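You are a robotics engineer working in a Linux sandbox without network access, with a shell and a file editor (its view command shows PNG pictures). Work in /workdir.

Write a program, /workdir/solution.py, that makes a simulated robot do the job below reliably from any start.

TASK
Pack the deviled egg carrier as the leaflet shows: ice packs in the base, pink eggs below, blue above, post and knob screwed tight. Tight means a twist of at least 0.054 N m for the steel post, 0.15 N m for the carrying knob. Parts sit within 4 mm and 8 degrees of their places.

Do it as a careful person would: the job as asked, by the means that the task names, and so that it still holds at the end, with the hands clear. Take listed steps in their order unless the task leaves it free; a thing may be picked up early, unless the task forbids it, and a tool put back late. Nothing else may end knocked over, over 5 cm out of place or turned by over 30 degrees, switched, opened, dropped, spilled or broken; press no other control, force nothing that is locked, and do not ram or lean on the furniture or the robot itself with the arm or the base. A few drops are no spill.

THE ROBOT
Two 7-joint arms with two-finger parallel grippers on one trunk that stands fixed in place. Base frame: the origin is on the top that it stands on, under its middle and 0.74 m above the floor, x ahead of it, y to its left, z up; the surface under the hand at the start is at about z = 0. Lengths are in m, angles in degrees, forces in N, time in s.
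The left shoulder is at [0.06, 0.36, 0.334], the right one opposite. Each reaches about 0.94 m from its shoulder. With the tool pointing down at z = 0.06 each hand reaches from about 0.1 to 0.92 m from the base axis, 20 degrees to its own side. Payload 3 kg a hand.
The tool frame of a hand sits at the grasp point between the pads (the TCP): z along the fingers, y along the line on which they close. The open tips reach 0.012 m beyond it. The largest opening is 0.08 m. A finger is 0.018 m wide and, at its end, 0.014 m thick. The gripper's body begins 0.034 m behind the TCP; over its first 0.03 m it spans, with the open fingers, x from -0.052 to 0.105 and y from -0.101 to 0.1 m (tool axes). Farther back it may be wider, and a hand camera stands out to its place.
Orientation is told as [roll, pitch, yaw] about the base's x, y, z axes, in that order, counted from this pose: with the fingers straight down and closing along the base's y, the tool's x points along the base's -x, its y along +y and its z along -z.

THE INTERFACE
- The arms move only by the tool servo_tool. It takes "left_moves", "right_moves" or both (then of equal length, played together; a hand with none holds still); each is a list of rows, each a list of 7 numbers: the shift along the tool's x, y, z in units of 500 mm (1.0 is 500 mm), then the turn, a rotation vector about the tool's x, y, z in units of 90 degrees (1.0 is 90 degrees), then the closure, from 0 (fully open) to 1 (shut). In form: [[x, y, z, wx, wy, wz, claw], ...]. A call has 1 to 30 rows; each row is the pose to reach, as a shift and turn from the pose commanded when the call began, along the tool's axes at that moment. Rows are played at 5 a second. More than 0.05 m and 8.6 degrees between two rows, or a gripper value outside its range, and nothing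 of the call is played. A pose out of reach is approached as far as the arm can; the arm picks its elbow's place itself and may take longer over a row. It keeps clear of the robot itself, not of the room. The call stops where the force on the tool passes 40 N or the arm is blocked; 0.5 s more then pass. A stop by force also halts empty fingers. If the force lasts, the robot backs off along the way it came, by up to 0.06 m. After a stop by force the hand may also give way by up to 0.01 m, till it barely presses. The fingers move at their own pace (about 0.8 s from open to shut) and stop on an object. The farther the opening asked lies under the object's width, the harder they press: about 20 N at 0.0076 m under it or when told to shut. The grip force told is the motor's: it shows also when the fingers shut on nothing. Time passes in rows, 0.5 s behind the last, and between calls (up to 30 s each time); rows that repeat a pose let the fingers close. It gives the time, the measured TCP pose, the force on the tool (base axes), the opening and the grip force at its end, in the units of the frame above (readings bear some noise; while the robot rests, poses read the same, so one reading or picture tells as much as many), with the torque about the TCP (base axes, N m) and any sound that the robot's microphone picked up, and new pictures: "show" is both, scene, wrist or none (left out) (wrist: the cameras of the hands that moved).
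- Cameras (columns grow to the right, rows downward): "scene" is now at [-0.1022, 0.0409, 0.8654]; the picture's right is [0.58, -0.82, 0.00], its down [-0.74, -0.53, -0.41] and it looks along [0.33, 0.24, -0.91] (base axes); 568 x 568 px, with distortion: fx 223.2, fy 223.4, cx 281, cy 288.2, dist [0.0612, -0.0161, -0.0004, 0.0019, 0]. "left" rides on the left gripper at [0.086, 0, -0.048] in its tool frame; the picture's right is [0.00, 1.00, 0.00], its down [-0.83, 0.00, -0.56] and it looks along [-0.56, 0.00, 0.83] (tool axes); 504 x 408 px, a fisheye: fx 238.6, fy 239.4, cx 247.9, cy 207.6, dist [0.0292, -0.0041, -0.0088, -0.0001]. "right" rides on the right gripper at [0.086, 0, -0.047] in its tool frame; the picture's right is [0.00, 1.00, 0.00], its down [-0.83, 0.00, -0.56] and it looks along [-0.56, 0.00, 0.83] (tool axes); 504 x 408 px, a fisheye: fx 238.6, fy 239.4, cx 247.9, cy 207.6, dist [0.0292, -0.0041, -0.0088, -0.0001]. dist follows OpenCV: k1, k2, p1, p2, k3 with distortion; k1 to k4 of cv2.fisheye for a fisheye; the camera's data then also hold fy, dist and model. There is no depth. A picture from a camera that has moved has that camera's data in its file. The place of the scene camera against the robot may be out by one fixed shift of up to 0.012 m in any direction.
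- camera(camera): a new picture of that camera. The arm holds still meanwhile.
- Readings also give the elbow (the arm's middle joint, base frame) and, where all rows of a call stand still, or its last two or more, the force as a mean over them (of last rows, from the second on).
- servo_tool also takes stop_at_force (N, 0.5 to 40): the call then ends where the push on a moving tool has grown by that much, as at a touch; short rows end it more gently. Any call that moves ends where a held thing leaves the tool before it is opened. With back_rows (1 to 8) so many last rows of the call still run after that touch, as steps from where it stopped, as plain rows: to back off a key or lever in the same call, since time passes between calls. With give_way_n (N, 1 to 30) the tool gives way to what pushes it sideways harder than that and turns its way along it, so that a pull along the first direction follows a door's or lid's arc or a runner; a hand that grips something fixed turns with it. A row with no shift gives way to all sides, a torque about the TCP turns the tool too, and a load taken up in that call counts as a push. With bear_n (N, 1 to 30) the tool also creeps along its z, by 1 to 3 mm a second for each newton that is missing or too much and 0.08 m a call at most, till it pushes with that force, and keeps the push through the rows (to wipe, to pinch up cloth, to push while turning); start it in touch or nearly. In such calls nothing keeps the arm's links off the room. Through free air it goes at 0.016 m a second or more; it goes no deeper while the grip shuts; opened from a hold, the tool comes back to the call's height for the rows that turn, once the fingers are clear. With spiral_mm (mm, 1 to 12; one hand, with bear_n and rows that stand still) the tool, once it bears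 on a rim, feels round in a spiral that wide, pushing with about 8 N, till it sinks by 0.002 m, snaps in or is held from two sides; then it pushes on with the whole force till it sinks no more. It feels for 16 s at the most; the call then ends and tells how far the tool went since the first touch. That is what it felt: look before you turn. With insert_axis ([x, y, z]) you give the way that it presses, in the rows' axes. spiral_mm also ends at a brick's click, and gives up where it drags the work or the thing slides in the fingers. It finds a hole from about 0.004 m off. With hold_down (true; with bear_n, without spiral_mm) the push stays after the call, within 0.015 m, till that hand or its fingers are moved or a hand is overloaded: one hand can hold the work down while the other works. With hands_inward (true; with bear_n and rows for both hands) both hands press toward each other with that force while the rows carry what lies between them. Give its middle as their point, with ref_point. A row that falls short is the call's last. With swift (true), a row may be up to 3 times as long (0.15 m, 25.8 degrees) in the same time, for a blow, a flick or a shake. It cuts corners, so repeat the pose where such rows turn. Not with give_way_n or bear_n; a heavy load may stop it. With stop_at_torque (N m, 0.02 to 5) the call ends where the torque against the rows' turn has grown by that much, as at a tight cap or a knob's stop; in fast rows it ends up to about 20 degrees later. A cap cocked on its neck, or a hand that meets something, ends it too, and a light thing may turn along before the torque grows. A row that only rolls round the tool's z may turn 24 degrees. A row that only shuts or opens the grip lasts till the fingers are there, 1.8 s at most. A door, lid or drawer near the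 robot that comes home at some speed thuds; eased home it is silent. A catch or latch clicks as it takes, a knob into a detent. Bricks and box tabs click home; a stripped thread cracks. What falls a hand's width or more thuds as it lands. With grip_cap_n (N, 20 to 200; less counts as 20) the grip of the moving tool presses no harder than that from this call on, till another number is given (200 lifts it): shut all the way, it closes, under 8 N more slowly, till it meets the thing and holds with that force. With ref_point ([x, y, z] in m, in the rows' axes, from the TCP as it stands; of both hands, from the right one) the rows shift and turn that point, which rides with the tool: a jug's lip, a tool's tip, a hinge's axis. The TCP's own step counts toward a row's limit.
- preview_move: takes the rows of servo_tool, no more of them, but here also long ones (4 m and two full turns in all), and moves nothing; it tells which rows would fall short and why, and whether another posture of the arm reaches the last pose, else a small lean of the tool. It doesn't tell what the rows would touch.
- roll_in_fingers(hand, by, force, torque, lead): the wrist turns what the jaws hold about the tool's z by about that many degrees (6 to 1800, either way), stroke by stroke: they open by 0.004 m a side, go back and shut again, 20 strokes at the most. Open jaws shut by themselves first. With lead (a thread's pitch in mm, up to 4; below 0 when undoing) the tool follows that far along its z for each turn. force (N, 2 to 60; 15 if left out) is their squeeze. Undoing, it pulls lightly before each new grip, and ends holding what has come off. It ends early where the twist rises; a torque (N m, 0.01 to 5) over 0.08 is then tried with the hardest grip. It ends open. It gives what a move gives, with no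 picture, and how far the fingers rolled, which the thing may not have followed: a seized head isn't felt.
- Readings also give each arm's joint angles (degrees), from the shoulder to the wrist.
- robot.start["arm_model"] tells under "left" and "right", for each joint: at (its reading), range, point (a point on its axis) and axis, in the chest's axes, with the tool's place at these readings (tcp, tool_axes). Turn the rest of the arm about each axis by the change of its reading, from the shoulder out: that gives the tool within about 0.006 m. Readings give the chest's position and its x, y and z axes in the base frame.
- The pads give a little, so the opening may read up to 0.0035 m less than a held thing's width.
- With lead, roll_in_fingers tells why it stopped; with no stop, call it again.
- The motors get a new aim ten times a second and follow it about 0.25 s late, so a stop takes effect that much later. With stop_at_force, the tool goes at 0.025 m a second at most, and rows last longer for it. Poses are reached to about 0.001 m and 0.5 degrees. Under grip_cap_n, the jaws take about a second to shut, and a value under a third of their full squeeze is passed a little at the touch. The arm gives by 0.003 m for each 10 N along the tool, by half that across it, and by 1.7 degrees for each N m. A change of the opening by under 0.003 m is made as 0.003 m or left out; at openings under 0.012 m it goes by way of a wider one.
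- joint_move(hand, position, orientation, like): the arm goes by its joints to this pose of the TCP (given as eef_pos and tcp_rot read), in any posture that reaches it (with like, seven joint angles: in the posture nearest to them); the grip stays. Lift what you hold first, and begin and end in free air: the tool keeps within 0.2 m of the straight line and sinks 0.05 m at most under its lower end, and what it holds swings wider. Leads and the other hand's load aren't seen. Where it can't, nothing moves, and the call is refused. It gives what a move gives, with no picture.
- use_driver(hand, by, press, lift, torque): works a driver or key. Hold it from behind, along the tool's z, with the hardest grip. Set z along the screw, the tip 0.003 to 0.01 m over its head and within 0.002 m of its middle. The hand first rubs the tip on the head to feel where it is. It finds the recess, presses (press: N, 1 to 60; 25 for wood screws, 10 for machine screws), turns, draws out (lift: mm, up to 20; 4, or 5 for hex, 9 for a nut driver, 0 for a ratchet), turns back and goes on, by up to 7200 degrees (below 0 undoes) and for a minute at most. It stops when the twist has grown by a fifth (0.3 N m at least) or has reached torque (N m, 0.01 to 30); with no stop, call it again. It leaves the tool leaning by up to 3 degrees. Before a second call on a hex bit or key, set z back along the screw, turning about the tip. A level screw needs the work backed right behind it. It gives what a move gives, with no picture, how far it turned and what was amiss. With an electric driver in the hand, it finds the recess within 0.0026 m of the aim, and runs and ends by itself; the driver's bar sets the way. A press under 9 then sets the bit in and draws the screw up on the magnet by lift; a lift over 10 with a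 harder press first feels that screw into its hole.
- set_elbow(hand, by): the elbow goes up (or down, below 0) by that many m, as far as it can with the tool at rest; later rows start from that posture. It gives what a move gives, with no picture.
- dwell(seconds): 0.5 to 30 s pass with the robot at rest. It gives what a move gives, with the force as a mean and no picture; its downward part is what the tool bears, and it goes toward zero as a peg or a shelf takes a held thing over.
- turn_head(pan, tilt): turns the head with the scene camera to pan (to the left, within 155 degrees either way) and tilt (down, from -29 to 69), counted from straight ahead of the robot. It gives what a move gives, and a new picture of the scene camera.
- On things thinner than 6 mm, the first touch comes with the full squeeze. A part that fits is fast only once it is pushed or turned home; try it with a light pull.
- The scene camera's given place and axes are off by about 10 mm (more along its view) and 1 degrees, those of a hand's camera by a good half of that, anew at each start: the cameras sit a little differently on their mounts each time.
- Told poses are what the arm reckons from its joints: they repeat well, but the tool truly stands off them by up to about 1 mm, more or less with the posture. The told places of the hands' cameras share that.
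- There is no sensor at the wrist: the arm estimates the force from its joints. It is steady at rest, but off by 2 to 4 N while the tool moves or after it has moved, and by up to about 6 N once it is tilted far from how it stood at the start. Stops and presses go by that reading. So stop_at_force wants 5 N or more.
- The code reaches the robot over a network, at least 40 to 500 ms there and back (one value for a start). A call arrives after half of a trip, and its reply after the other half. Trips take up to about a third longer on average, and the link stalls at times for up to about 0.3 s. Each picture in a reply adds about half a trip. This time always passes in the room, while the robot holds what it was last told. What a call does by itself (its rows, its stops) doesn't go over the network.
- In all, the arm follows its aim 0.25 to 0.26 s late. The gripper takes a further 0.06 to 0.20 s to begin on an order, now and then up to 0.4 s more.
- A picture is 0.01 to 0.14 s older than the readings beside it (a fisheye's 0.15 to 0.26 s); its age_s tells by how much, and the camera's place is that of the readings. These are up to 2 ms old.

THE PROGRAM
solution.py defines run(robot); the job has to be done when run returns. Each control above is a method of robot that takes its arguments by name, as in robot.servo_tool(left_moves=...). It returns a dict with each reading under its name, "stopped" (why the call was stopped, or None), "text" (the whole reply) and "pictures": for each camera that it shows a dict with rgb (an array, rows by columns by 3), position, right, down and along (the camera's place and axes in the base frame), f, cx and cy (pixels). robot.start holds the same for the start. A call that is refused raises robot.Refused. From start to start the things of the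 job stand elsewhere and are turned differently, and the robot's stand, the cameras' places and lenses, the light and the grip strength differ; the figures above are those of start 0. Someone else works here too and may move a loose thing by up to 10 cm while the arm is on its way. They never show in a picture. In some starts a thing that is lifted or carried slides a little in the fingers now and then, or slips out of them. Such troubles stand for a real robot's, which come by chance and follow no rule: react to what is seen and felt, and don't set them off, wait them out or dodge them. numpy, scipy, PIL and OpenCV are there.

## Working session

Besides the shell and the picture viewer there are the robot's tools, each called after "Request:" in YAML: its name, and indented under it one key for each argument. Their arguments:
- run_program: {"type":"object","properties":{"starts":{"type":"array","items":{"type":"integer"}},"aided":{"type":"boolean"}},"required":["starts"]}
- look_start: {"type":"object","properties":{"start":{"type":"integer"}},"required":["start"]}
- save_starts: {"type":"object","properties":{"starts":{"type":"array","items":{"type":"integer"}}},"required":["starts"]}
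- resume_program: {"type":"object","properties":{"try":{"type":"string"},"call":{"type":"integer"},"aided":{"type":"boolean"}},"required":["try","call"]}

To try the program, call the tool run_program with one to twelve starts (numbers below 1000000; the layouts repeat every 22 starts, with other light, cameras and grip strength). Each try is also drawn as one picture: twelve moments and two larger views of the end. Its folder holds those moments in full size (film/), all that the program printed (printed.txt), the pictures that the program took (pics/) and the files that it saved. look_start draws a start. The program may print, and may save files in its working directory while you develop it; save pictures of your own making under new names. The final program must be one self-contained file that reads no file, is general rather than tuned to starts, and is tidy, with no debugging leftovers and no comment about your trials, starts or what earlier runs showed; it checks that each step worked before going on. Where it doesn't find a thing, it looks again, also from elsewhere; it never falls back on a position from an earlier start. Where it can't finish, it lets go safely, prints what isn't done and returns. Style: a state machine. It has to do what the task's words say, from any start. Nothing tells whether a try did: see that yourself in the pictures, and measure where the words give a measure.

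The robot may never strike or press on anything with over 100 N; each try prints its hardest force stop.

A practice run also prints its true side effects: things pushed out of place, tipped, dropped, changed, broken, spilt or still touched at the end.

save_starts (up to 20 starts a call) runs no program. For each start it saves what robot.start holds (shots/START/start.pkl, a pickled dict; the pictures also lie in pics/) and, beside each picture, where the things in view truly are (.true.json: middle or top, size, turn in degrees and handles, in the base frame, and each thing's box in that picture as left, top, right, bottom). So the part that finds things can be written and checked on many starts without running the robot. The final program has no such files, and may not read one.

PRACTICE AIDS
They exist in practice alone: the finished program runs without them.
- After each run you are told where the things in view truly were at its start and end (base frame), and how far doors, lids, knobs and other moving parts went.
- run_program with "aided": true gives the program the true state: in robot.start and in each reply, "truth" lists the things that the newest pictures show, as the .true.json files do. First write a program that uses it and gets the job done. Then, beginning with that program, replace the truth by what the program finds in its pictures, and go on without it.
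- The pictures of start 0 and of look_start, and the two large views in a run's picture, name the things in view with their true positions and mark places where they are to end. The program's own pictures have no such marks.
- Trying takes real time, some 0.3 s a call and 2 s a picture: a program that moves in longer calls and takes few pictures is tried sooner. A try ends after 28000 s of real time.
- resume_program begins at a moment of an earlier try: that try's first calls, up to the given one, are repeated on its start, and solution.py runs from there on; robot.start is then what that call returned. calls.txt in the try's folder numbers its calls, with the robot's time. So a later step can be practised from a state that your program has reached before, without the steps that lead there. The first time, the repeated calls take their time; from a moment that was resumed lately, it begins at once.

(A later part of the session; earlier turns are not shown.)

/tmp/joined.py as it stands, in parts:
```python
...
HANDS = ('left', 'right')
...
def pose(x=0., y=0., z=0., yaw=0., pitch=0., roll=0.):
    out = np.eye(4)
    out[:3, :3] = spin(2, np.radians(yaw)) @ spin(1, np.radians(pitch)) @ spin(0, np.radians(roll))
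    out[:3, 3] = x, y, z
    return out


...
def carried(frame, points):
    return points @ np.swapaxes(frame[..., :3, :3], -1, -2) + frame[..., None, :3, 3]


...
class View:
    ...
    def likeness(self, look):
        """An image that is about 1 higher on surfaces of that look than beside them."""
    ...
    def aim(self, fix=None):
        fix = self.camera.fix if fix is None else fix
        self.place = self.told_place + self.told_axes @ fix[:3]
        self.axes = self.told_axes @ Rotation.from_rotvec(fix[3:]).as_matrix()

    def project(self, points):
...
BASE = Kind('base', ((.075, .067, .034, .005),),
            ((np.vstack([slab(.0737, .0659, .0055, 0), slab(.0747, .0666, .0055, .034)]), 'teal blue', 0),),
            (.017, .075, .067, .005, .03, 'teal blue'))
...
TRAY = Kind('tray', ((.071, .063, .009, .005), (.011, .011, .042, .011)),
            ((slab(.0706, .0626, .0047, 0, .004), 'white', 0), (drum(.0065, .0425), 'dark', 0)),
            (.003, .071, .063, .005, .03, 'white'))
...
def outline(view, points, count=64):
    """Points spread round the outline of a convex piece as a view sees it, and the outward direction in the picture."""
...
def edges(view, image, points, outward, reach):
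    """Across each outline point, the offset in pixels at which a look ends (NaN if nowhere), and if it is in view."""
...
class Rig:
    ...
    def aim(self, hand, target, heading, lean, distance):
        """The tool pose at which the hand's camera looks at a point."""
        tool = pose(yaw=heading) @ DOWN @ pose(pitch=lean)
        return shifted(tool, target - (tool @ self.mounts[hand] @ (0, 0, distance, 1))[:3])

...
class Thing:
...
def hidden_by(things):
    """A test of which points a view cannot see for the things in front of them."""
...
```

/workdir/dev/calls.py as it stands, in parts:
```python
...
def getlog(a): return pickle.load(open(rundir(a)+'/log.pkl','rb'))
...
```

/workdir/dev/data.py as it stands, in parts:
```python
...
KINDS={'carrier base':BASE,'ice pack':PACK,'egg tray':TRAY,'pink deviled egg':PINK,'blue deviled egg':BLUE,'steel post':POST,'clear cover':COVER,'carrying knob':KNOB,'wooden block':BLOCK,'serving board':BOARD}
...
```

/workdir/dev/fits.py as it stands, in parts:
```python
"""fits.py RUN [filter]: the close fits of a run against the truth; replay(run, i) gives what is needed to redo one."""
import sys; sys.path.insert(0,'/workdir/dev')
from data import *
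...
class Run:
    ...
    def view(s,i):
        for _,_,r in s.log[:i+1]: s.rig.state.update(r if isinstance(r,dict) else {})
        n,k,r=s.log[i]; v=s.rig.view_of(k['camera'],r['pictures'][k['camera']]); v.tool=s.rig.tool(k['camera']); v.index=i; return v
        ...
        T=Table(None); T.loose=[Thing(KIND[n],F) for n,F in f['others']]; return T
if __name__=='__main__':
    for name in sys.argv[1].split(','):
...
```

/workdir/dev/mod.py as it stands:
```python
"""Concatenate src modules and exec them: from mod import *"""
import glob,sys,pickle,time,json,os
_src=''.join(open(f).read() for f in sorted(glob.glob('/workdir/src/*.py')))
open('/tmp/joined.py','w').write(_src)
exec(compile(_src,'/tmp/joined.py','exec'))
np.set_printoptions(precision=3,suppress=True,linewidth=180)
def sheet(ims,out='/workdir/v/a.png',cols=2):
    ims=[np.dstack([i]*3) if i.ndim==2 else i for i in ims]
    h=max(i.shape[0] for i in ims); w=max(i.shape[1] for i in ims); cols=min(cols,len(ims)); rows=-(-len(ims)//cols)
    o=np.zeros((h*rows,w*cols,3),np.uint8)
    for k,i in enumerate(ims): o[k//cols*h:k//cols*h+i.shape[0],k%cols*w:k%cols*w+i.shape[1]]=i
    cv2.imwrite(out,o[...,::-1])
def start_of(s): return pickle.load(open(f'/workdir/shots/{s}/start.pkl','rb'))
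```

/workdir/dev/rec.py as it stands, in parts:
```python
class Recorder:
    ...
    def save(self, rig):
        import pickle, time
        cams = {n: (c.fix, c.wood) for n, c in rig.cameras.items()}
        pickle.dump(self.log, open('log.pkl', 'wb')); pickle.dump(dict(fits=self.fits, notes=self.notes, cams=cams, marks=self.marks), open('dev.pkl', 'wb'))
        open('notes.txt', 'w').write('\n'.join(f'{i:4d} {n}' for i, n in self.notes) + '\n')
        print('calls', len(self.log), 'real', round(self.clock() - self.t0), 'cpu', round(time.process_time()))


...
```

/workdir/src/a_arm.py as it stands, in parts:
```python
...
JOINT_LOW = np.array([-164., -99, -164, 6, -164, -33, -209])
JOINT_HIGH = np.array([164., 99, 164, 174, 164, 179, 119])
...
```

```bash
cd /workdir; export OMP_NUM_THREADS=1; python3 - <<'EOF'
import sys; sys.path.insert(0,'dev')
from fits import *
log=getlog('031_start2')
for i in (225,227,228,229,230,231,232):
    n,k,r=log[i]; print(i,np.round(k.get('position',[0]),3),np.round(k.get('like',[0])), r if isinstance(r,str) else (r['left_joint angles'],r['left_elbow']))
print(JOINT_LOW,JOINT_HIGH)
for i in range(439,445): print(log[i][2]['left_moment'])
from PIL import Image
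ims=[]
for name,idx in (('031_start2',(456,465)),('031_start7',(582,589))):
    L=getlog(name); ims.append(np.hstack([list(L[i][2]['pictures'].values())[0]['rgb'] for i in idx]))
Image.fromarray(np.vstack(ims)).save('v/up.png')
EOF
cat src/a_arm.py | sed -n 60,208p
```

```text
225 [0.181 0.438 0.092] [-44.   9.  29. 163. 159. -25.   3.] ([-38.2, 8.6, 22.7, 162.9, 160.2, -24.6, 1.4], [0.176, 0.4112, 0.6349])
227 [0.171 0.439 0.054] [-26.  17.  13. 164. 151. -17.  12.] it found no way there; nothing moved
228 [0.177 0.439 0.073] [-32.  13.  18. 163. 156. -21.   7.] ([-34.3, 12.8, 20.5, 163.3, 154.5, -20.9, 8.6], [0.1959, 0.418, 0.625])
229 [0.171 0.439 0.054] [-26.  17.  13. 164. 151. -17.  12.] it found no way there; nothing moved
230 [0.174 0.438 0.063] [-30.  15.  17. 163. 153. -19.  10.] it found no way there; nothing moved
231 [0.176 0.438 0.068] [-32.  14.  19. 163. 154. -20.  10.] ([-32.9, 13.8, 19.5, 163.5, 152.9, -19.9, 10.7], [0.2021, 0.4189, 0.622])
232 [0.174 0.438 0.063] [-30.  15.  17. 163. 153. -19.  10.] it found no way there; nothing moved
[-164.  -99. -164.    6. -164.  -33. -209.] [164.  99. 164. 174. 164. 179. 119.]
[-0.19, 0.29, -0.26]
[-0.19, 0.28, -0.25]
[-0.13, -0.09, -0.15]
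[-0.05, 0.08, -0.15]
[-0.08, -0.05, -0.08]
[0.0, -0.04, -0.15]


def tilt_of(frame):
    return float(np.degrees(np.arccos(min(1., abs(frame[2, 2])))))


def wrapped(angle, period=360.):
    return (angle + period / 2) % period - period / 2


def apart(a, b):
    return float(np.hypot(*(a[:2, 3] - b[:2, 3])))


def turn_between(a, b):
    return float(np.degrees(Rotation.from_matrix(a[:3, :3].T @ b[:3, :3]).magnitude()))


def between(a, b, shares):
    """Poses on the straight way from a to b."""
    shares = np.asarray(shares, float)[:, None]
    turn = Rotation.from_matrix(a[:3, :3].T @ b[:3, :3]).as_rotvec()
    out = np.tile(np.eye(4), (len(shares), 1, 1))
    out[:, :3, :3] = a[:3, :3] @ Rotation.from_rotvec(shares * turn).as_matrix()
    out[:, :3, 3] = a[:3, 3] + shares * (b[:3, 3] - a[:3, 3])
    return out


# ---------------------------------------------------------------------------------------------------------------------
# The arms: kinematics and shape
# ---------------------------------------------------------------------------------------------------------------------

SHOULDER = {'left': np.array([.06, .36, .334]), 'right': np.array([.06, -.36, .334])}
JOINT_SIGN = {'left': np.array([-1., 1, -1, 1, -1, 1, -1]), 'right': np.ones(7)}
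JOINT_LOW = np.array([-164., -99, -164, 6, -164, -33, -209])
JOINT_HIGH = np.array([164., 99, 164, 174, 164, 179, 119])
JOINT_SPARE = np.array([10., 6, 10, 3, 5, 4, 14])
LINK = np.array([[0, 0, 0], [0, 0, 0], [0, 0, .316], [.0825, 0, 0], [-.0825, 0, .384], [0, 0, 0], [-.088, 0, 0]])
TOOL_LENGTH = .207


def link_frames(hand, joints):
    """Frames of the seven links and of the tool, for any array of postures."""
    angles = np.radians(np.asarray(joints, float) * JOINT_SIGN[hand])
    frames = np.zeros(angles.shape[:-1] + (8, 4, 4))
    frames[..., 3, 3] = 1
    axes, place = np.eye(3), SHOULDER[hand]
    for j in range(7):
        place = place + axes @ LINK[j]
        axes = axes @ spin(1 if j % 2 else 2, angles[..., j])
        frames[..., j, :3, :3], frames[..., j, :3, 3] = axes, place
    frames[..., 7, :3, :3], frames[..., 7, :3, 3] = axes, place + axes[..., 2] * TOOL_LENGTH
    return frames


def tool_at(hand, joints):
    return link_frames(hand, joints)[..., 7, :, :]


def postures(hand, tool, last_joint=None):
    """All postures that reach a tool pose with room to the joint limits, in closed form over the last joint."""
    if last_joint is None:
        last_joint = np.arange(JOINT_LOW[6] + JOINT_SPARE[6], JOINT_HIGH[6] - JOINT_SPARE[6], 3.)
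    a7 = np.radians(last_joint * JOINT_SIGN[hand][6])
    wrist_axes = tool[:3, :3] @ spin(2, -a7)
    reach = tool[:3, 3] - tool[:3, 2] * TOOL_LENGTH - wrist_axes @ LINK[6] - SHOULDER[hand]
    upper, fore = np.linalg.norm(LINK[2] + LINK[3]), np.linalg.norm(LINK[4])
    bend = np.arctan2(LINK[3, 0], LINK[2, 2]) + np.arctan2(LINK[3, 0], LINK[4, 2])
    found = []
    with np.errstate(invalid='ignore'):
        a4 = np.pi + bend - np.arccos((upper ** 2 + fore ** 2 - (reach ** 2).sum(1)) / (2 * upper * fore))
        in_fore = (LINK[2] + LINK[3]) @ spin(1, a4) + LINK[4]
        in_wrist = np.einsum('nji,nj->ni', wrist_axes, reach)
        side = np.sign(in_fore[:, 0])
        for flip in (1, -1):
            a6 = (np.arctan2(-in_wrist[:, 0], in_wrist[:, 2])
                  + flip * np.arccos(in_fore[:, 2] / np.hypot(in_wrist[:, 0], in_wrist[:, 2])))
            turned = np.einsum('nij,nj->ni', spin(1, a6), in_wrist)
            a5 = np.arctan2(-turned[:, 1] * side, turned[:, 0] * side)
            axes = wrist_axes @ spin(1, -a6) @ spin(2, -a5) @ spin(1, -a4)
            for lean in (1, -1):
                a1 = np.arctan2(lean * axes[:, 1, 2], lean * axes[:, 0, 2])
                a2 = lean * np.arccos(np.clip(axes[:, 2, 2], -1, 1))
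                a3 = np.arctan2(lean * axes[:, 2, 1], -lean * axes[:, 2, 0])
                found.append(np.stack([a1, a2, a3, a4, a5, a6, a7], 1))
        joints = np.degrees(np.vstack(found)) * JOINT_SIGN[hand]
        joints[:, 5] = (joints[:, 5] + 90) % 360 - 90
        return joints[((joints >= JOINT_LOW + JOINT_SPARE) & (joints <= JOINT_HIGH - JOINT_SPARE)).all(1)]


def strain(joints):
    """How awkward postures are: 0 for an upright, unwound arm that is far from its limits."""
    joints = np.asarray(joints)
    room = np.minimum(joints - JOINT_LOW, JOINT_HIGH - joints) / JOINT_SPARE
    return ((np.abs(joints[..., 2]) + np.abs(joints[..., 4])) / 100 + np.abs(joints[..., 6]) / 600
            + (np.clip(2.5 - room, 0, None) ** 2).sum(-1) / 4)


def balls(start, end, count, radius):
    return np.column_stack([np.linspace(start, end, count), np.full(count, radius)])


LINK_BALLS = {
    0: balls((0, -.05, -.06), (0, -.05, -.06), 1, .06),
    1: np.vstack([balls((0, -.075, 0), (0, .075, 0), 3, .06), balls((0, 0, .07), (0, 0, .19), 3, .06)]),
    2: np.vstack([balls((0, 0, -.09), (0, 0, -.04), 2, .06), balls((.04, .04, -.025), (.0825, .07, 0), 2, .062)]),
    3: np.vstack([balls((0, 0, 0), (0, -.07, 0), 2, .062), balls((-.05, -.035, .035), (-.0825, 0, .11), 3, .06)]),
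    4: np.vstack([balls((0, 0, -.22), (0, .04, -.17), 2, .056), balls((0, .075, -.13), (0, .09, -.06), 3, .036),
                  balls((0, .02, 0), (0, .082, 0), 2, .053)]),
    5: np.vstack([balls((-.04, 0, 0), (-.088, 0, .02), 2, .053), balls((-.088, 0, -.04), (-.088, 0, 0), 2, .05)]),
}
HAND_BALLS = np.vstack([
    balls((-.009, -.09, -.047), (-.009, .09, -.047), 13, .012), balls((.009, -.09, -.047), (.009, .09, -.047), 13, .012),
    balls((0, -.073, -.072), (0, .073, -.072), 7, .031), balls((0, -.073, -.098), (0, .073, -.098), 5, .031),
    balls((-.04, -.007, -.056), (-.04, .007, -.056), 2, .013), balls((-.035, 0, -.075), (.05, 0, -.09), 4, .02),
    balls((.085, 0, -.062), (.097, 0, -.068), 2, .017), balls((.075, 0, -.085), (.095, 0, -.085), 2, .018),
    balls((0, 0, -.135), (0, 0, -.135), 1, .046), balls((0, -.072, -.135), (0, .072, -.135), 5, .026)])
TRUNK_BALLS = np.vstack([balls((0, 0, .1), (-.1, 0, .87), 16, .035), balls((-.1, 0, .88), (-.1, 0, .88), 1, .07)]
                        + [balls((.06, y, .06), (.06, y, .12), 2, .075) for y in (-.36, .36)]
                        + [balls((.06, y, .17), (.06, y, .26), 4, .06) for y in (-.36, .36)])


def finger_balls(opening):
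    one = np.vstack([balls((-.003, .007, .005), (.003, .007, .005), 2, .0072),
                     balls((-.003, .007, -.005), (.003, .007, -.005), 2, .0072),
                     balls((0, .011, -.014), (0, .017, -.026), 2, .0105)]) + (0, opening / 2, 0, 0)
    return np.vstack([one, one * (1, -1, 1, 1)])


def placed_balls(frame, shape):
    centres = carried(frame, shape[..., :3])
    return np.concatenate([centres, np.broadcast_to(shape[..., 3:], centres.shape[:-1] + (1,))], -1)


def arm_balls(hand, frames, links=tuple(LINK_BALLS)):
    """Balls that fill an arm's links. The left arm is the mirror image of the right one."""
    mirror = (1, JOINT_SIGN[hand][0], 1, 1)
    return np.concatenate([placed_balls(frames[..., link, :, :], LINK_BALLS[link] * mirror) for link in links], -2)


def whole_arm(hand, joints):
    frames = link_frames(hand, joints)
    return np.vstack([arm_balls(hand, frames), placed_balls(frames[7], np.vstack([HAND_BALLS, finger_balls(.08)]))])


def ball_gap(these, those):
    """For each set of moving balls, the least gap to one set of fixed balls."""
    gaps = (cdist(these[..., :3].reshape(-1, 3), those[:, :3]) - those[:, 3]).min(1).reshape(these.shape[:-1])
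    return (gaps - these[..., 3]).min(-1)
```

View /workdir/v/up.png

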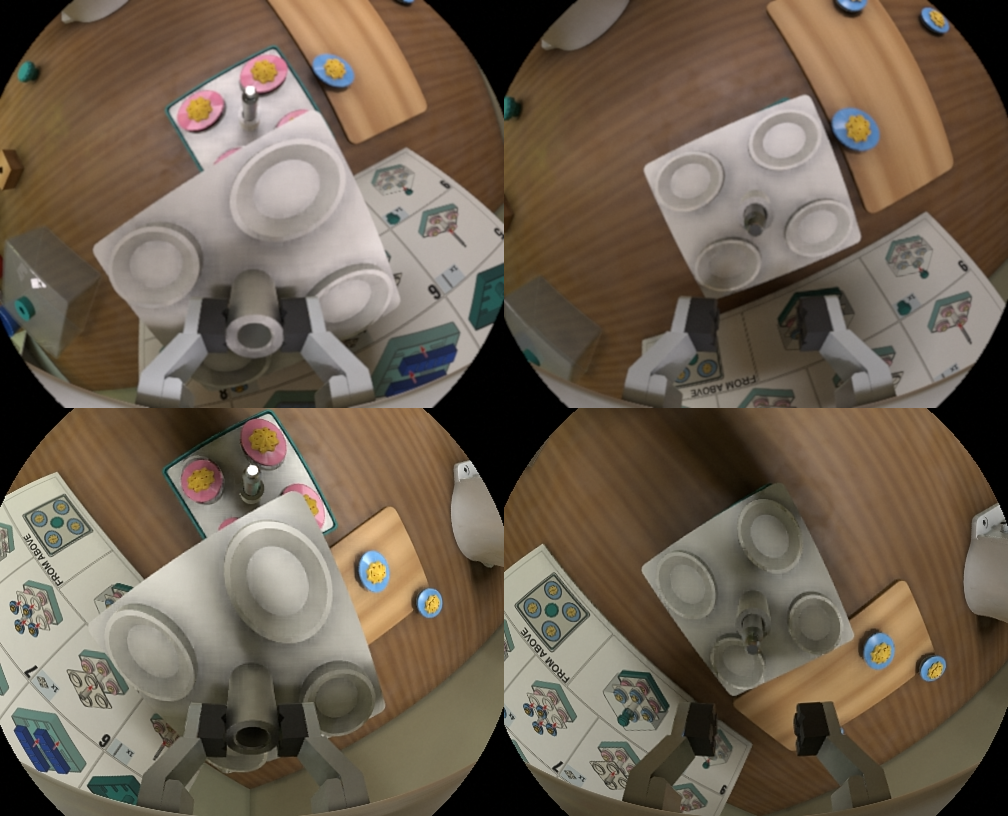

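```bash
cd /workdir; export OMP_NUM_THREADS=1; python3 dev/calls.py 031_start18 99 113 | cut -c1-170; python3 dev/calls.py 031_start18 156 167 | cut -c1-170; python3 dev/fits.py 031_start18 " s3 " | cut -c1-150; python3 - <<'EOF'
import sys; sys.path.insert(0,'dev')
from fits import *
for name in ('031_start0','031_start7','031_start18','031_start2'):
    log=getlog(name)
    for i,(n,k,r) in enumerate(log):
        if n=='servo_tool' and k.get('bear_n')==6:
            h='left' if 'left_moves' in k else 'right'; print(name,[(log[j][2][h+'_moment'][2],log[j][2][h+'_grip_force']) for j in range(i-2,i+3)])
L=getlog('031_start18')
for i in (90,98,100,101,155,169):
    if L[i][0]=='camera': print(i,[(t['name'][:8],t['centre'],t['yaw'],t['tilt'],t['foot_top_z']) for t in L[i][2]['truth'] if np.hypot(t['centre'][0]-.358,t['centre'][1]-.15)<.06])
EOF
```

```text
99 160 servo l 3r [0, 0, 36] w41 stop7.0 p [286.9, -18.0, 39.9] [0.1, 0.1, -60.6] F [-1.0, -2.0, 0.9] w42.0 g0.0  
100 162 servo l 1r [0, 0, 0] w0  p [287.1, -17.6, 40.0] [-0.1, -0.4, -60.6] F [-0.8, -1.3, 3.4] w20.7 g42.2  
101 163 servo l 5r [0, 0, -40] w0  p [286.4, -17.6, 79.7] [-0.1, -0.3, -60.5] F [0.0, -0.3, -0.7] w20.7 g41.8  
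102 165 joint l  p [413.3, 4.5, 152.6] [-0.1, 0.0, -58.7] F [-0.2, -0.4, -1.1] w20.7 g42.1  
103 167 joint l  p [413.9, 54.4, 133.3] [-0.1, 0.0, -58.7] F [-1.5, -2.5, 0.5] w20.7 g42.3  
104 cam
105 169 joint l  p [356.5, 148.8, 113.1] [0.0, 0.0, -58.6] F [1.7, -1.4, -0.6] w20.7 g42.2  
106 170 servo l 1r [0, -1, 3] w0  p [356.3, 148.4, 110.7] [0.1, -1.1, -61.4] F [-0.9, -1.5, 1.5] w20.7 g41.5  
107 172 servo l 4r [1, 0, 48] w0 stop7.0 p [356.2, 148.3, 73.6] [0.0, -1.2, -61.6] F [-0.2, -1.2, -0.2] w20.4 g42.3 stopped in row 4 (left hand): the force on the tool ch
108 173 servo l 1r [0, 0, 11] w0 stop7.0 p [355.4, 147.9, 69.5] [-0.6, -0.9, -61.9] F [0.0, -0.6, 3.2] w20.3 g41.2 stopped in row 1 (left hand): the force on the tool cha
109 174 servo l 1r [0, 1, 7] w0 stop7.0 p [355.4, 148.2, 69.5] [-0.4, -0.9, -61.8] F [-0.2, -0.7, 0.9] w20.1 g41.5 stopped in row 1 (left hand): the force on the tool cha
110 181 servo l 28r [0, 0, 0] w0 bear3 inse[0.015707317311820675, 0.0069803990372037114, 0.9998522661934347] p [355.9, 148.4, 69.9] [-0.2, -0.9, -61.2] F [-0.6, -2.0, 2.0
111 187 servo l 28r [0, -1, 0] w0 bear3 inse[0.015707317311820675, 0.0069803990372037114, 0.9998522661934347] p [355.7, 148.8, 69.7] [-0.4, -0.7, -62.0] F [0.2, 0.8, 0.4]
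112 193 servo l 28r [0, -1, 0] w0 bear3 inse[0.015707317311820675, 0.0069803990372037114, 0.9998522661934347] p [355.9, 147.6, 69.4] [-0.3, -0.8, -61.7] F [2.1, -1.0, 1.4
113 195 servo l 5r [-1, 0, -44] w0  p [354.6, 148.0, 113.1] [-0.4, -0.7, -61.6] F [-0.8, -1.0, -1.3] w20.1 g42.1  
156 269 joint l  p [442.1, 34.6, 153.2] [0.0, -0.1, -38.9] F [1.3, -0.6, -2.0] w21.5 g42.6  
157 270 joint l  p [442.2, 84.9, 133.3] [0.0, -0.2, -38.9] F [-0.5, -1.0, -1.6] w21.5 g41.7  
158 cam
159 272 joint l  p [356.5, 153.6, 113.4] [0.0, -0.1, -38.9] F [-0.9, 0.9, 0.6] w21.5 g42.4  
160 273 servo l 1r [0, -2, 3] w0  p [355.0, 152.5, 110.4] [0.0, -0.1, -39.9] F [0.4, -1.0, 0.4] w21.5 g42.5  
161 275 servo l 4r [0, 0, 48] w0 stop7.0 p [355.3, 153.0, 74.6] [0.1, -0.1, -39.9] F [0.1, -1.0, 0.8] w21.5 g41.7 stopped in row 4 (left hand): the force on the tool chan
162 276 servo l 1r [0, 0, 12] w0 stop7.0 p [355.6, 152.3, 74.4] [0.0, -0.1, -39.9] F [-1.4, -0.8, 5.5] w21.5 g41.6 stopped in row 1 (left hand): the force on the tool cha
163 283 servo l 28r [0, 0, 0] w0 bear3 inse[0.0017453283658983088, -0.0, 0.9999984769132877] p [355.5, 152.1, 68.5] [0.0, 0.3, -40.1] F [-0.7, -0.3, 3.8] w21.5 g41.9  
164 289 servo l 28r [0, 0, 0] w0 bear3 inse[0.0017453283658983088, -0.0, 0.9999984769132877] p [355.9, 152.2, 68.0] [0.0, -0.3, -39.9] F [1.7, 2.0, 4.4] w21.5 g42.1  
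165 295 servo l 28r [0, 0, 0] w0 bear3 inse[0.0017453283658983088, -0.0, 0.9999984769132877] p [355.8, 152.5, 67.4] [0.0, 0.0, -39.8] F [2.0, 1.7, 2.1] w21.5 g42.3  
166 297 servo l 1r [0, 0, 0] w34  p [355.8, 152.6, 67.3] [0.0, 0.0, -39.9] F [-1.2, 0.6, -0.2] w33.4 g0.1  
167 298 servo l 4r [0, 0, -30] w34  p [354.9, 152.6, 96.5] [0.0, 0.0, -39.8] F [-0.3, -0.2, 1.1] w33.4 g0.1  
 10 c63 s3 take        base      guess [  0.5   0.1   0.2] yaw  -0.6 tilt  0.0/ 0.0 | out [  0.6  -1.0   0.3] yaw  -0.3 tilt  0.0/ 0.0
 11 c69 s3 put    held base      guess [  0.8  -0.2   0.3] yaw  -0.0 tilt  0.1/ 0.0 | out [  0.8  -2.0   2.4] yaw  -1.0 tilt  0.5/ 0.0
 12 c76 s3 put         base      guess [  0.0  -3.0   0.0] yaw  -1.0 tilt  0.0/ 0.0 | out [  2.4  -1.0   0.1] yaw  -1.2 tilt  0.0/ 0.0
 13 c79 s3 press       base      guess [  2.4  -1.0   0.1] yaw  -1.2 tilt  0.0/ 0.0 | out [ -0.7   0.1   0.1] yaw  -0.3 tilt  0.0/ 0.0
 14 c86 s3 press       base      guess [ -0.7   0.1   0.1] yaw  -0.3 tilt  0.0/ 0.0 | out [ -1.1   0.3   0.2] yaw   0.3 tilt  0.0/ 0.0
 15 c97 s3 take        tray      guess [ -0.3   0.6   0.8] yaw   0.4 tilt  0.0/ 0.0 | out [  0.7   0.1   0.9] yaw   0.5 tilt  0.0/ 0.0
 16 c104 s3 put         base      guess [ -1.1   1.3   0.2] yaw   0.3 tilt  0.0/ 0.0 | out [ -2.2   1.3   0.2] yaw  -1.8 tilt  0.0/ 0.0
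 17 c104 s3 put    held tray      guess [  0.4   1.1   0.3] yaw  -0.7 tilt  0.1/ 0.0 | out [ -0.0   0.6   3.0] yaw  -0.1 tilt  0.9/ 0.0
 19 c151 s3 take        tray      guess [ -0.0   0.5   0.9] yaw  -0.3 tilt  0.0/ 0.0 | out [  0.3   2.3   1.0] yaw  -0.1 tilt  0.0/ 0.0
 20 c158 s3 put         base      guess [  0.8   0.5   0.1] yaw   0.0 tilt  0.0/ 0.0 | out [ -0.9   0.8   0.2] yaw  -1.3 tilt  0.0/ 0.0
 21 c158 s3 put    held tray      guess [  1.0   1.6   0.3] yaw   0.1 tilt  0.2/ 0.0 | out [  0.5   0.6   2.7] yaw  -0.2 tilt  0.2/ 0.0
 22 c169 s3 check       base      guess [  1.2   1.6   0.2] yaw   2.7 tilt  0.0/ 0.0 | out [  1.0   1.1   0.3] yaw  -0.1 tilt  0.0/ 0.0
 23 c169 s3 check       tray      guess [ -0.0   0.1   0.3] yaw  -0.1 tilt  0.0/ 0.0 | out [  0.9   1.1   3.1] yaw  -0.2 tilt  0.2/ 0.0
031_start0 [(0.23, 0.1), (0.22, 20.4), (0.19, 20.0), (0.17, 0.1), (0.08, 0.0)]
031_start7 [(0.26, 0.0), (0.23, 32.0), (0.32, 32.0), (0.13, 0.1), (0.27, 0.1)]
031_start18 [(-0.05, 0.1), (-0.05, 41.8), (0.38, 41.8), (0.07, 0.1), (-0.14, 0.1)]
031_start2 [(-0.15, 0.1), (-0.15, 23.2), (-0.08, 22.6), (-0.15, 0.1), (-0.33, 0.0)]
169 [('carrier ', [0.358, 0.151, 0.017], -88.0, 0, [0.0, 0.034]), ('ice pack', [0.325, 0.15, 0.016], -88.0, 0, [0.006, 0.026]), ('ice pack', [0.392, 0.153, 0.016], -87.0, 0, [0.006, 0.026]), ('egg tray', [0.357, 0.152, 0.049], -88.0, 0, [0.028, 0.07])]
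```

```bash
cd /workdir; export OMP_NUM_THREADS=1; python3 dev/fits.py 031_start0,031_start7,031_start2 " put " "     base" | cut -c1-150 | head -40; cat >> dev/fits.py <<'EOF'
def draw(view,kind,frames,scale=2):
    im=cv2.resize(view.rgb,None,fx=scale,fy=scale,interpolation=cv2.INTER_CUBIC)
    for F,col in zip(frames,((255,0,0),(0,255,0),(255,255,0))):
        if F is None: continue
        for pts,_,_ in kind.outlines:
            for p in view.project(outline(view,carried(F,pts))[0]): cv2.circle(im,tuple(int(round((x+.5)*scale-.5)) for x in p),1,col,-1)
    return im
EOF
```

```text
  1 c38 s1 put         base      guess [  1.8  -0.0   0.3] yaw  -0.0 tilt  0.0/ 0.0 | out [ -0.1   5.8   0.3] yaw  -0.6 tilt  0.0/ 0.0
  5 c85 s1 put         base      guess [  1.1  -0.5   0.5] yaw   0.2 tilt  0.0/ 0.0 | out [  0.2   5.5   0.5] yaw  -0.6 tilt  0.0/ 0.0
  9 c135 s1 put         base      guess [  1.2  -0.6   0.6] yaw   0.2 tilt  0.0/ 0.0 | out [ -0.5  -4.8   0.6] yaw   0.5 tilt  0.0/ 0.0
 13 c187 s1 put         base      guess [  1.7  -0.3   0.7] yaw   0.4 tilt  0.0/ 0.0 | out [ -0.3  -5.1   0.7] yaw   0.2 tilt  0.0/ 0.0
 17 c239 s1 put         base      guess [  1.5  -0.7   0.8] yaw   0.2 tilt  0.0/ 0.0 | out [ -0.4  -5.1   0.8] yaw   0.5 tilt  0.0/ 0.0
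 22 c259 s2 put         base      guess [  0.1   1.5   0.8] yaw  -0.3 tilt  0.0/ 0.0 | out [  0.8   5.4   0.8] yaw  -0.3 tilt  0.0/ 0.0
 26 c308 s2 put         base      guess [  1.9  -0.7   0.9] yaw   0.2 tilt  0.0/ 0.0 | out [  5.7   4.7   0.9] yaw  -0.8 tilt  0.0/ 0.0
 35 c350 s3 put         base      guess [  1.0  -2.0   0.0] yaw   0.0 tilt  0.0/ 0.0 | out [ -0.7  -0.3   0.0] yaw  -0.3 tilt  0.0/ 0.0
 39 c376 s3 put         base      guess [  1.9   1.2   0.1] yaw  -0.3 tilt  0.0/ 0.0 | out [ -0.1   1.2   0.1] yaw  -0.4 tilt  0.0/ 0.0
 43 c429 s3 put         base      guess [  1.4  -0.1   0.2] yaw  -0.2 tilt  0.0/ 0.0 | out [ -0.6  -0.1   0.2] yaw  -0.3 tilt  0.0/ 0.0
 78 c626 s9 put         base      guess [  0.3   0.0   0.5] yaw   0.1 tilt  0.0/ 0.0 | out [  1.2  -0.5   0.5] yaw   0.3 tilt  0.0/ 0.0
  1 c37 s1 put         base      guess [ -1.0   0.2  -0.5] yaw  -0.2 tilt  0.0/ 0.0 | out [ -1.0  -1.5  -0.5] yaw  -0.1 tilt  0.0/ 0.0
  6 c53 s2 put         base      guess [ -1.2  -0.7  -0.3] yaw  -0.1 tilt  0.0/ 0.0 | out [ -0.3   0.1  -0.2] yaw   0.3 tilt  0.0/ 0.0
 34 c290 s3 put         base      guess [ -1.0  -3.0   0.0] yaw  -1.0 tilt  0.0/ 0.0 | out [ -0.3  -0.6   0.1] yaw  -1.0 tilt  0.0/ 0.0
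 39 c353 s3 put         base      guess [ -0.5  -0.3  -0.0] yaw  -0.3 tilt  0.0/ 0.0 | out [ -1.5  -0.1  -0.0] yaw   0.4 tilt  0.0/ 0.0
 77 c582 s9 put         base      guess [ -1.9   0.6   0.9] yaw  -0.6 tilt  0.0/ 0.0 | out [  1.1   0.4   0.9] yaw  -2.2 tilt  0.0/ 0.0
  1 c37 s1 put         base      guess [ -0.5  -0.4  -0.2] yaw   0.2 tilt  0.0/ 0.0 | out [ -0.5   1.8  -0.1] yaw  -1.0 tilt  0.0/ 0.0
  9 c74 s2 put         base      guess [  5.8   0.1  -0.1] yaw   0.2 tilt  0.0/ 0.0 | out [ -1.2  -1.9  -0.1] yaw   0.9 tilt  0.0/ 0.0
 15 c98 s3 put         base      guess [  0.0  -0.0   0.0] yaw   0.0 tilt  0.0/ 0.0 | out [ -0.4  -0.7  -0.3] yaw  -0.2 tilt  0.0/ 0.0
 19 c122 s3 put         base      guess [  0.3  -1.0  -0.4] yaw  -0.2 tilt  0.0/ 0.0 | out [ -0.2  -0.5  -0.4] yaw  -0.2 tilt  0.0/ 0.0
 63 c456 s9 put         base      guess [ -0.4  -0.3  -0.2] yaw  -0.4 tilt  0.0/ 0.0 | out [ -1.3  -1.3  -0.2] yaw   0.0 tilt  0.0/ 0.0
```

```bash
cd /workdir; export OMP_NUM_THREADS=1; python3 - <<'EOF'
import sys; sys.path.insert(0,'dev')
from fits import *
R=Run('031_start0'); ims=[]
for j in (1,26):
    f=R.fits[j]; v=R.view(f['views'][0]); ims.append(draw(v,BASE,[f['guess'],f['out']])[60:700,200:900])
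    ims.append(cv2.resize(np.dstack([np.uint8(255*v.likeness('teal blue').clip(0,1))]*3),None,fx=2,fy=2)[60:700,200:900])
from PIL import Image
Image.fromarray(np.vstack([np.hstack(ims[:2]),np.hstack(ims[2:])])).save('v/a.png')
EOF
```

```text
(no output)
```

View /workdir/v/a.png

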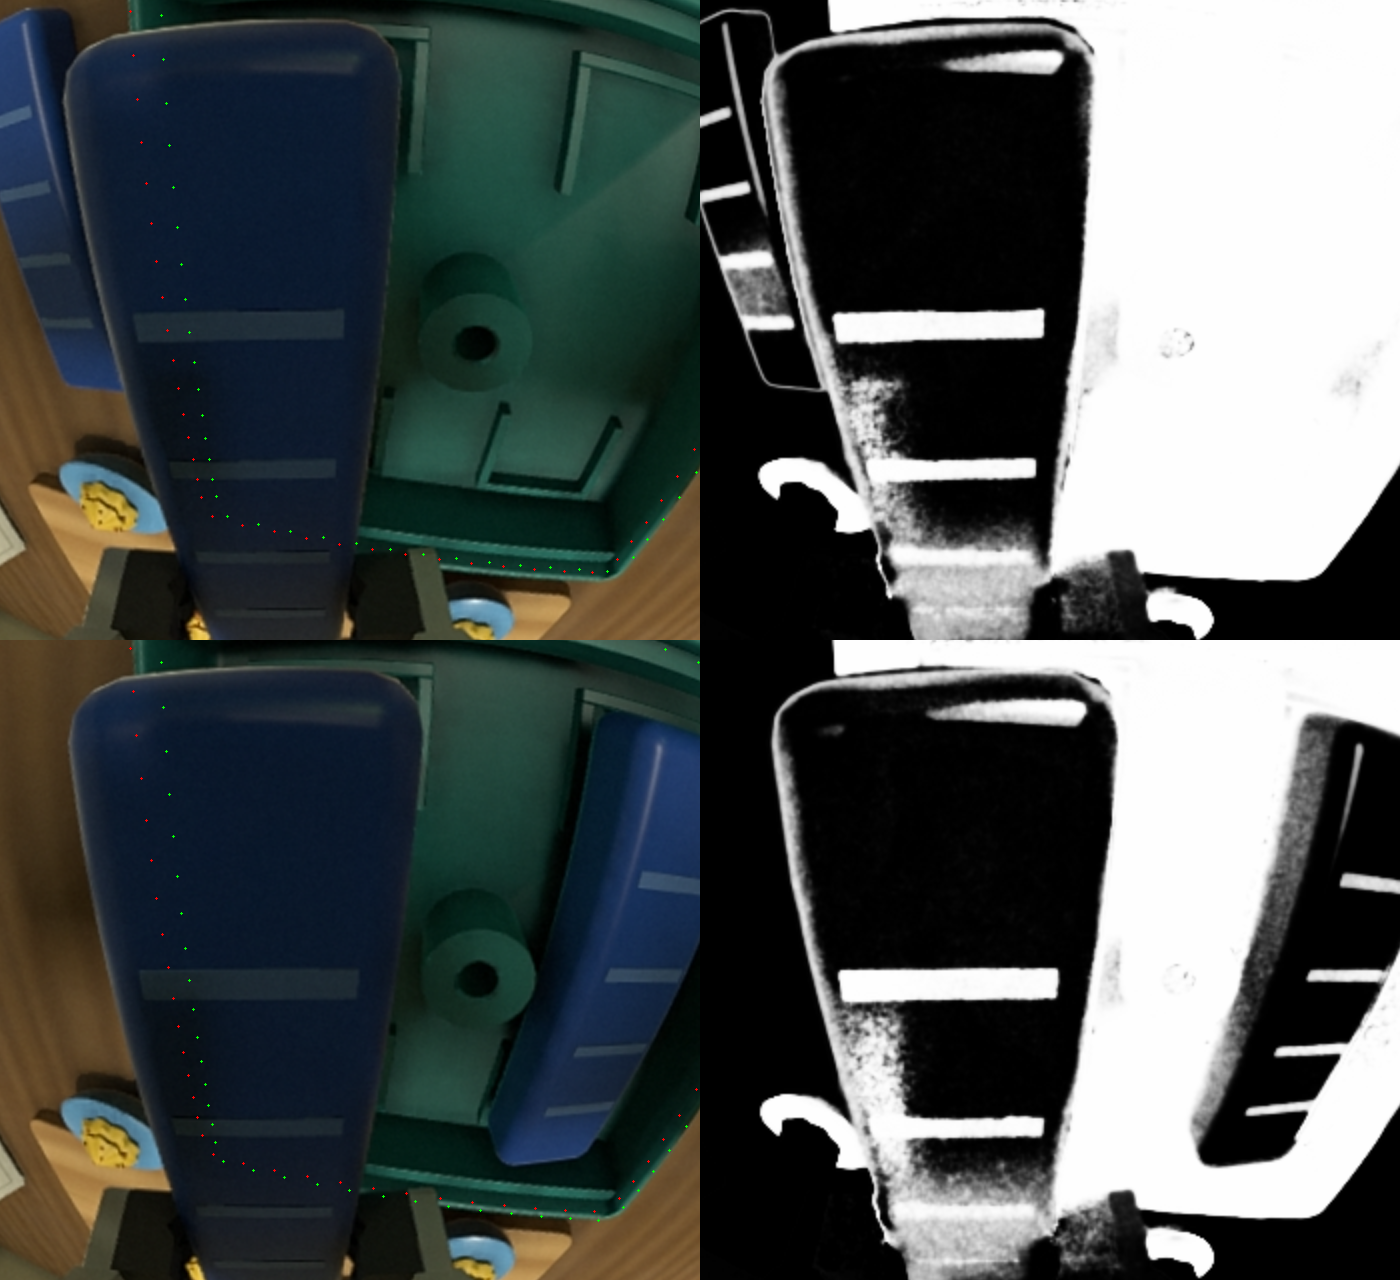

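```bash
cd /workdir; export OMP_NUM_THREADS=1; cat dev/data.py dev/mod.py; cat > dev/truecal.py <<'EOF'
"""truecal.py RUN...: camera fixes that fit the true poses, against what the program found (in tool axes, mm and degrees)."""
import sys; sys.path.insert(0,'/workdir/dev')
from fits import *
def true_things(r):
    out=[]
    for t in r.get('truth') or []:
        if t['name'] in KINDS:
            k=KINDS[t['name']]; out.append((Thing(k,pose(*t['centre'][:2],t['foot_top_z'][0],t['yaw'])),t['tilt']))
    return out
def truecal(R,h,maxn=45):
    idx=[i for i,(n,k,r) in enumerate(R.log) if n=='camera' and k['camera']==h]
    near=[i for i in idx if R.log[i][2]['pictures'][h]['position'][2]<.3]; far=[i for i in idx if i not in near]
    idx=near[:maxn]+far[:12]; views=[R.view(i) for i in idx]; fix=R.rig.cameras[h].fix.copy()
    for reach in (6,3,2):
        marks=[]
        for v in views:
            v.aim(fix); things=true_things(R.log[v.index][2])
            for th,tilt in things:
                if th.kind in (BASE,TRAY) and tilt==0 and round(th.frame[2,3],3) in (0,.028):
                    pts,look,_=th.kind.outlines[0]; p,o=outline(v,carried(th.frame,pts)); off,seen=edges(v,v.likeness(look),p,o,reach)
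                    u=seen&~np.isnan(off)&~hidden_by([t for t,_ in things if t is not th])(v,p)
                    if u.sum()>8: marks.append((v,p[u],o[u],((v.project(p)*o).sum(1)+off)[u]))
        def m(f):
            for v in views: v.aim(f)
            return np.concatenate([(v.project(p)*o).sum(1)-a for v,p,o,a in marks])
        fix=least_squares(m,fix,loss='cauchy',f_scale=reach/3,x_scale=.01).x
    return fix,np.median(np.abs(m(fix))),len(marks)
def intool(R,h,f): A=R.rig.mounts[h][:3,:3]; return np.r_[A@f[:3]*1000,np.degrees(A@f[3:])].round(2)
if __name__=='__main__':
  for name in sys.argv[1:]:
    R=Run(name)
    for h in HANDS:
        f,med,n=truecal(R,h); print(name,h,n,round(med,2),'true',intool(R,h,f),'err',intool(R,h,R.rig.cameras[h].fix-f))
EOF
python3 dev/truecal.py 031_start0 031_start18 & python3 dev/truecal.py 031_start7 031_start2; wait
```

```text
import sys; sys.path.insert(0,'/workdir/dev')
from mod import *
class Fake:
    Refused=Exception
    def __init__(s,start): s.start=start
def load(run):
    """rig, list of (hand, view, truth) for every camera call, merged truth"""
    log=pickle.load(open(f'/workdir/runs/{run}/log.pkl','rb')); rig=Rig(Fake(log[0][2])); out=[]; T={}
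    first=[rig.view_of(h,log[0][2]['pictures'][h]) for h in HANDS]
    for name,k,r in log:
        if isinstance(r,str): continue
        rig.state.update(r)
        if name=='camera':
            v=rig.view_of(k['camera'],r['pictures'][k['camera']]); v.hand=k['camera']; v.truth=r.get('truth'); v.tool=rig.tool(v.hand) if v.hand in HANDS else None; v.t=rig.state['time']; out.append(v)
            for t in r.get('truth') or []: T[(t['name'],tuple(np.round(t['centre'],2)))]=t
    return rig,first,out,list(T.values())
RUNS=sorted(os.path.basename(os.path.dirname(f)) for f in glob.glob('/workdir/runs/02[456]*/log.pkl'))
def ready(run):
    rig,first,V,T=load(run); f=f'/workdir/runs/{run}/fix.pkl'; S=[v for v in V if v.tool[2,3]>.24]
    if not os.path.exists(f):
        calibrate(S); pickle.dump({h:rig.cameras[h].fix for h in HANDS},open(f,'wb'))
    for h,x in pickle.load(open(f,'rb')).items(): rig.cameras[h].fix=x
    for v in V+first: v.aim()
    learn_wood(S)
    return rig,S,[v for v in V if v.tool[2,3]<=.24],T
KINDS={'carrier base':BASE,'ice pack':PACK,'egg tray':TRAY,'pink deviled egg':PINK,'blue deviled egg':BLUE,'steel post':POST,'clear cover':COVER,'carrying knob':KNOB,'wooden block':BLOCK,'serving board':BOARD}
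def tpose(t): return pose(*t['centre'][:2],t['foot_top_z'][0],t['yaw'])
def overlay(v,pieces,F,scale=4,pad=14,size=380):
    P=[outline(v,carried(F,p))[0] for p,*_ in pieces]; uv=v.project(np.vstack(P)); lo=uv.min(0)-pad; hi=uv.max(0)+pad; scale=size/(hi-lo).max(); c=(lo+hi)/2
    M=np.array([[scale,0,size/2-c[0]*scale],[0,scale,size/2-c[1]*scale]]); im=cv2.warpAffine(v.rgb,M,(size,size),flags=cv2.INTER_CUBIC)
    im=np.uint8(255*(im/max(np.percentile(im,99),1)).clip(0,1)**.8)
    for p in uv: cv2.circle(im,tuple(np.int32((M@np.r_[p,1])*16)),20,(255,0,0),-1,cv2.LINE_AA,4)
    return im
"""Concatenate src modules and exec them: from mod import *"""
import glob,sys,pickle,time,json,os
_src=''.join(open(f).read() for f in sorted(glob.glob('/workdir/src/*.py')))
open('/tmp/joined.py','w').write(_src)
exec(compile(_src,'/tmp/joined.py','exec'))
np.set_printoptions(precision=3,suppress=True,linewidth=180)
def sheet(ims,out='/workdir/v/a.png',cols=2):
    ims=[np.dstack([i]*3) if i.ndim==2 else i for i in ims]
    h=max(i.shape[0] for i in ims); w=max(i.shape[1] for i in ims); cols=min(cols,len(ims)); rows=-(-len(ims)//cols)
    o=np.zeros((h*rows,w*cols,3),np.uint8)
    for k,i in enumerate(ims): o[k//cols*h:k//cols*h+i.shape[0],k%cols*w:k%cols*w+i.shape[1]]=i
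    cv2.imwrite(out,o[...,::-1])
def start_of(s): return pickle.load(open(f'/workdir/shots/{s}/start.pkl','rb'))
031_start0 left 108 0.64 true [-6.19  3.78 13.09 -1.02 -0.41 -0.24] err [-0.71  1.8  -4.42  0.17  0.21  0.33]
031_start0 right 63 0.48 true [ 4.69 -3.7   5.43  0.31 -0.2  -0.73] err [-0.29 -0.23 -6.9  -0.04  0.34  0.07]
031_start18 left 87 0.55 true [-3.42  5.37  2.27 -0.48  0.43 -0.63] err [ 0.88 -0.71 -3.34 -0.04  0.02 -0.03]
031_start18 right 108 0.5 true [-3.12 -6.16 -0.21 -0.25 -0.12 -0.07] err [-0.38  1.82 -3.58  0.13  0.2   0.28]
031_start7 left 105 0.54 true [ 2.53 -0.25  3.78 -0.02 -0.62 -0.49] err [-0.25  0.24 -2.12  0.13  0.02  0.12]
031_start7 right 126 0.64 true [ 0.46 -2.3   1.84 -0.11  0.49 -0.27] err [ 0.95  0.32 -2.06  0.04  0.11  0.01]
031_start2 left 127 0.54 true [-0.31 -1.78  5.99 -0.09  0.24  0.56] err [-0.45 -0.92 -0.17 -0.07 -0.01 -0.02]
031_start2 right 58 0.4 true [-4.47  4.39  2.64 -0.18 -0.55 -0.21] err [-0.78  1.38 -0.86 -0.07  0.1   0.22]
```

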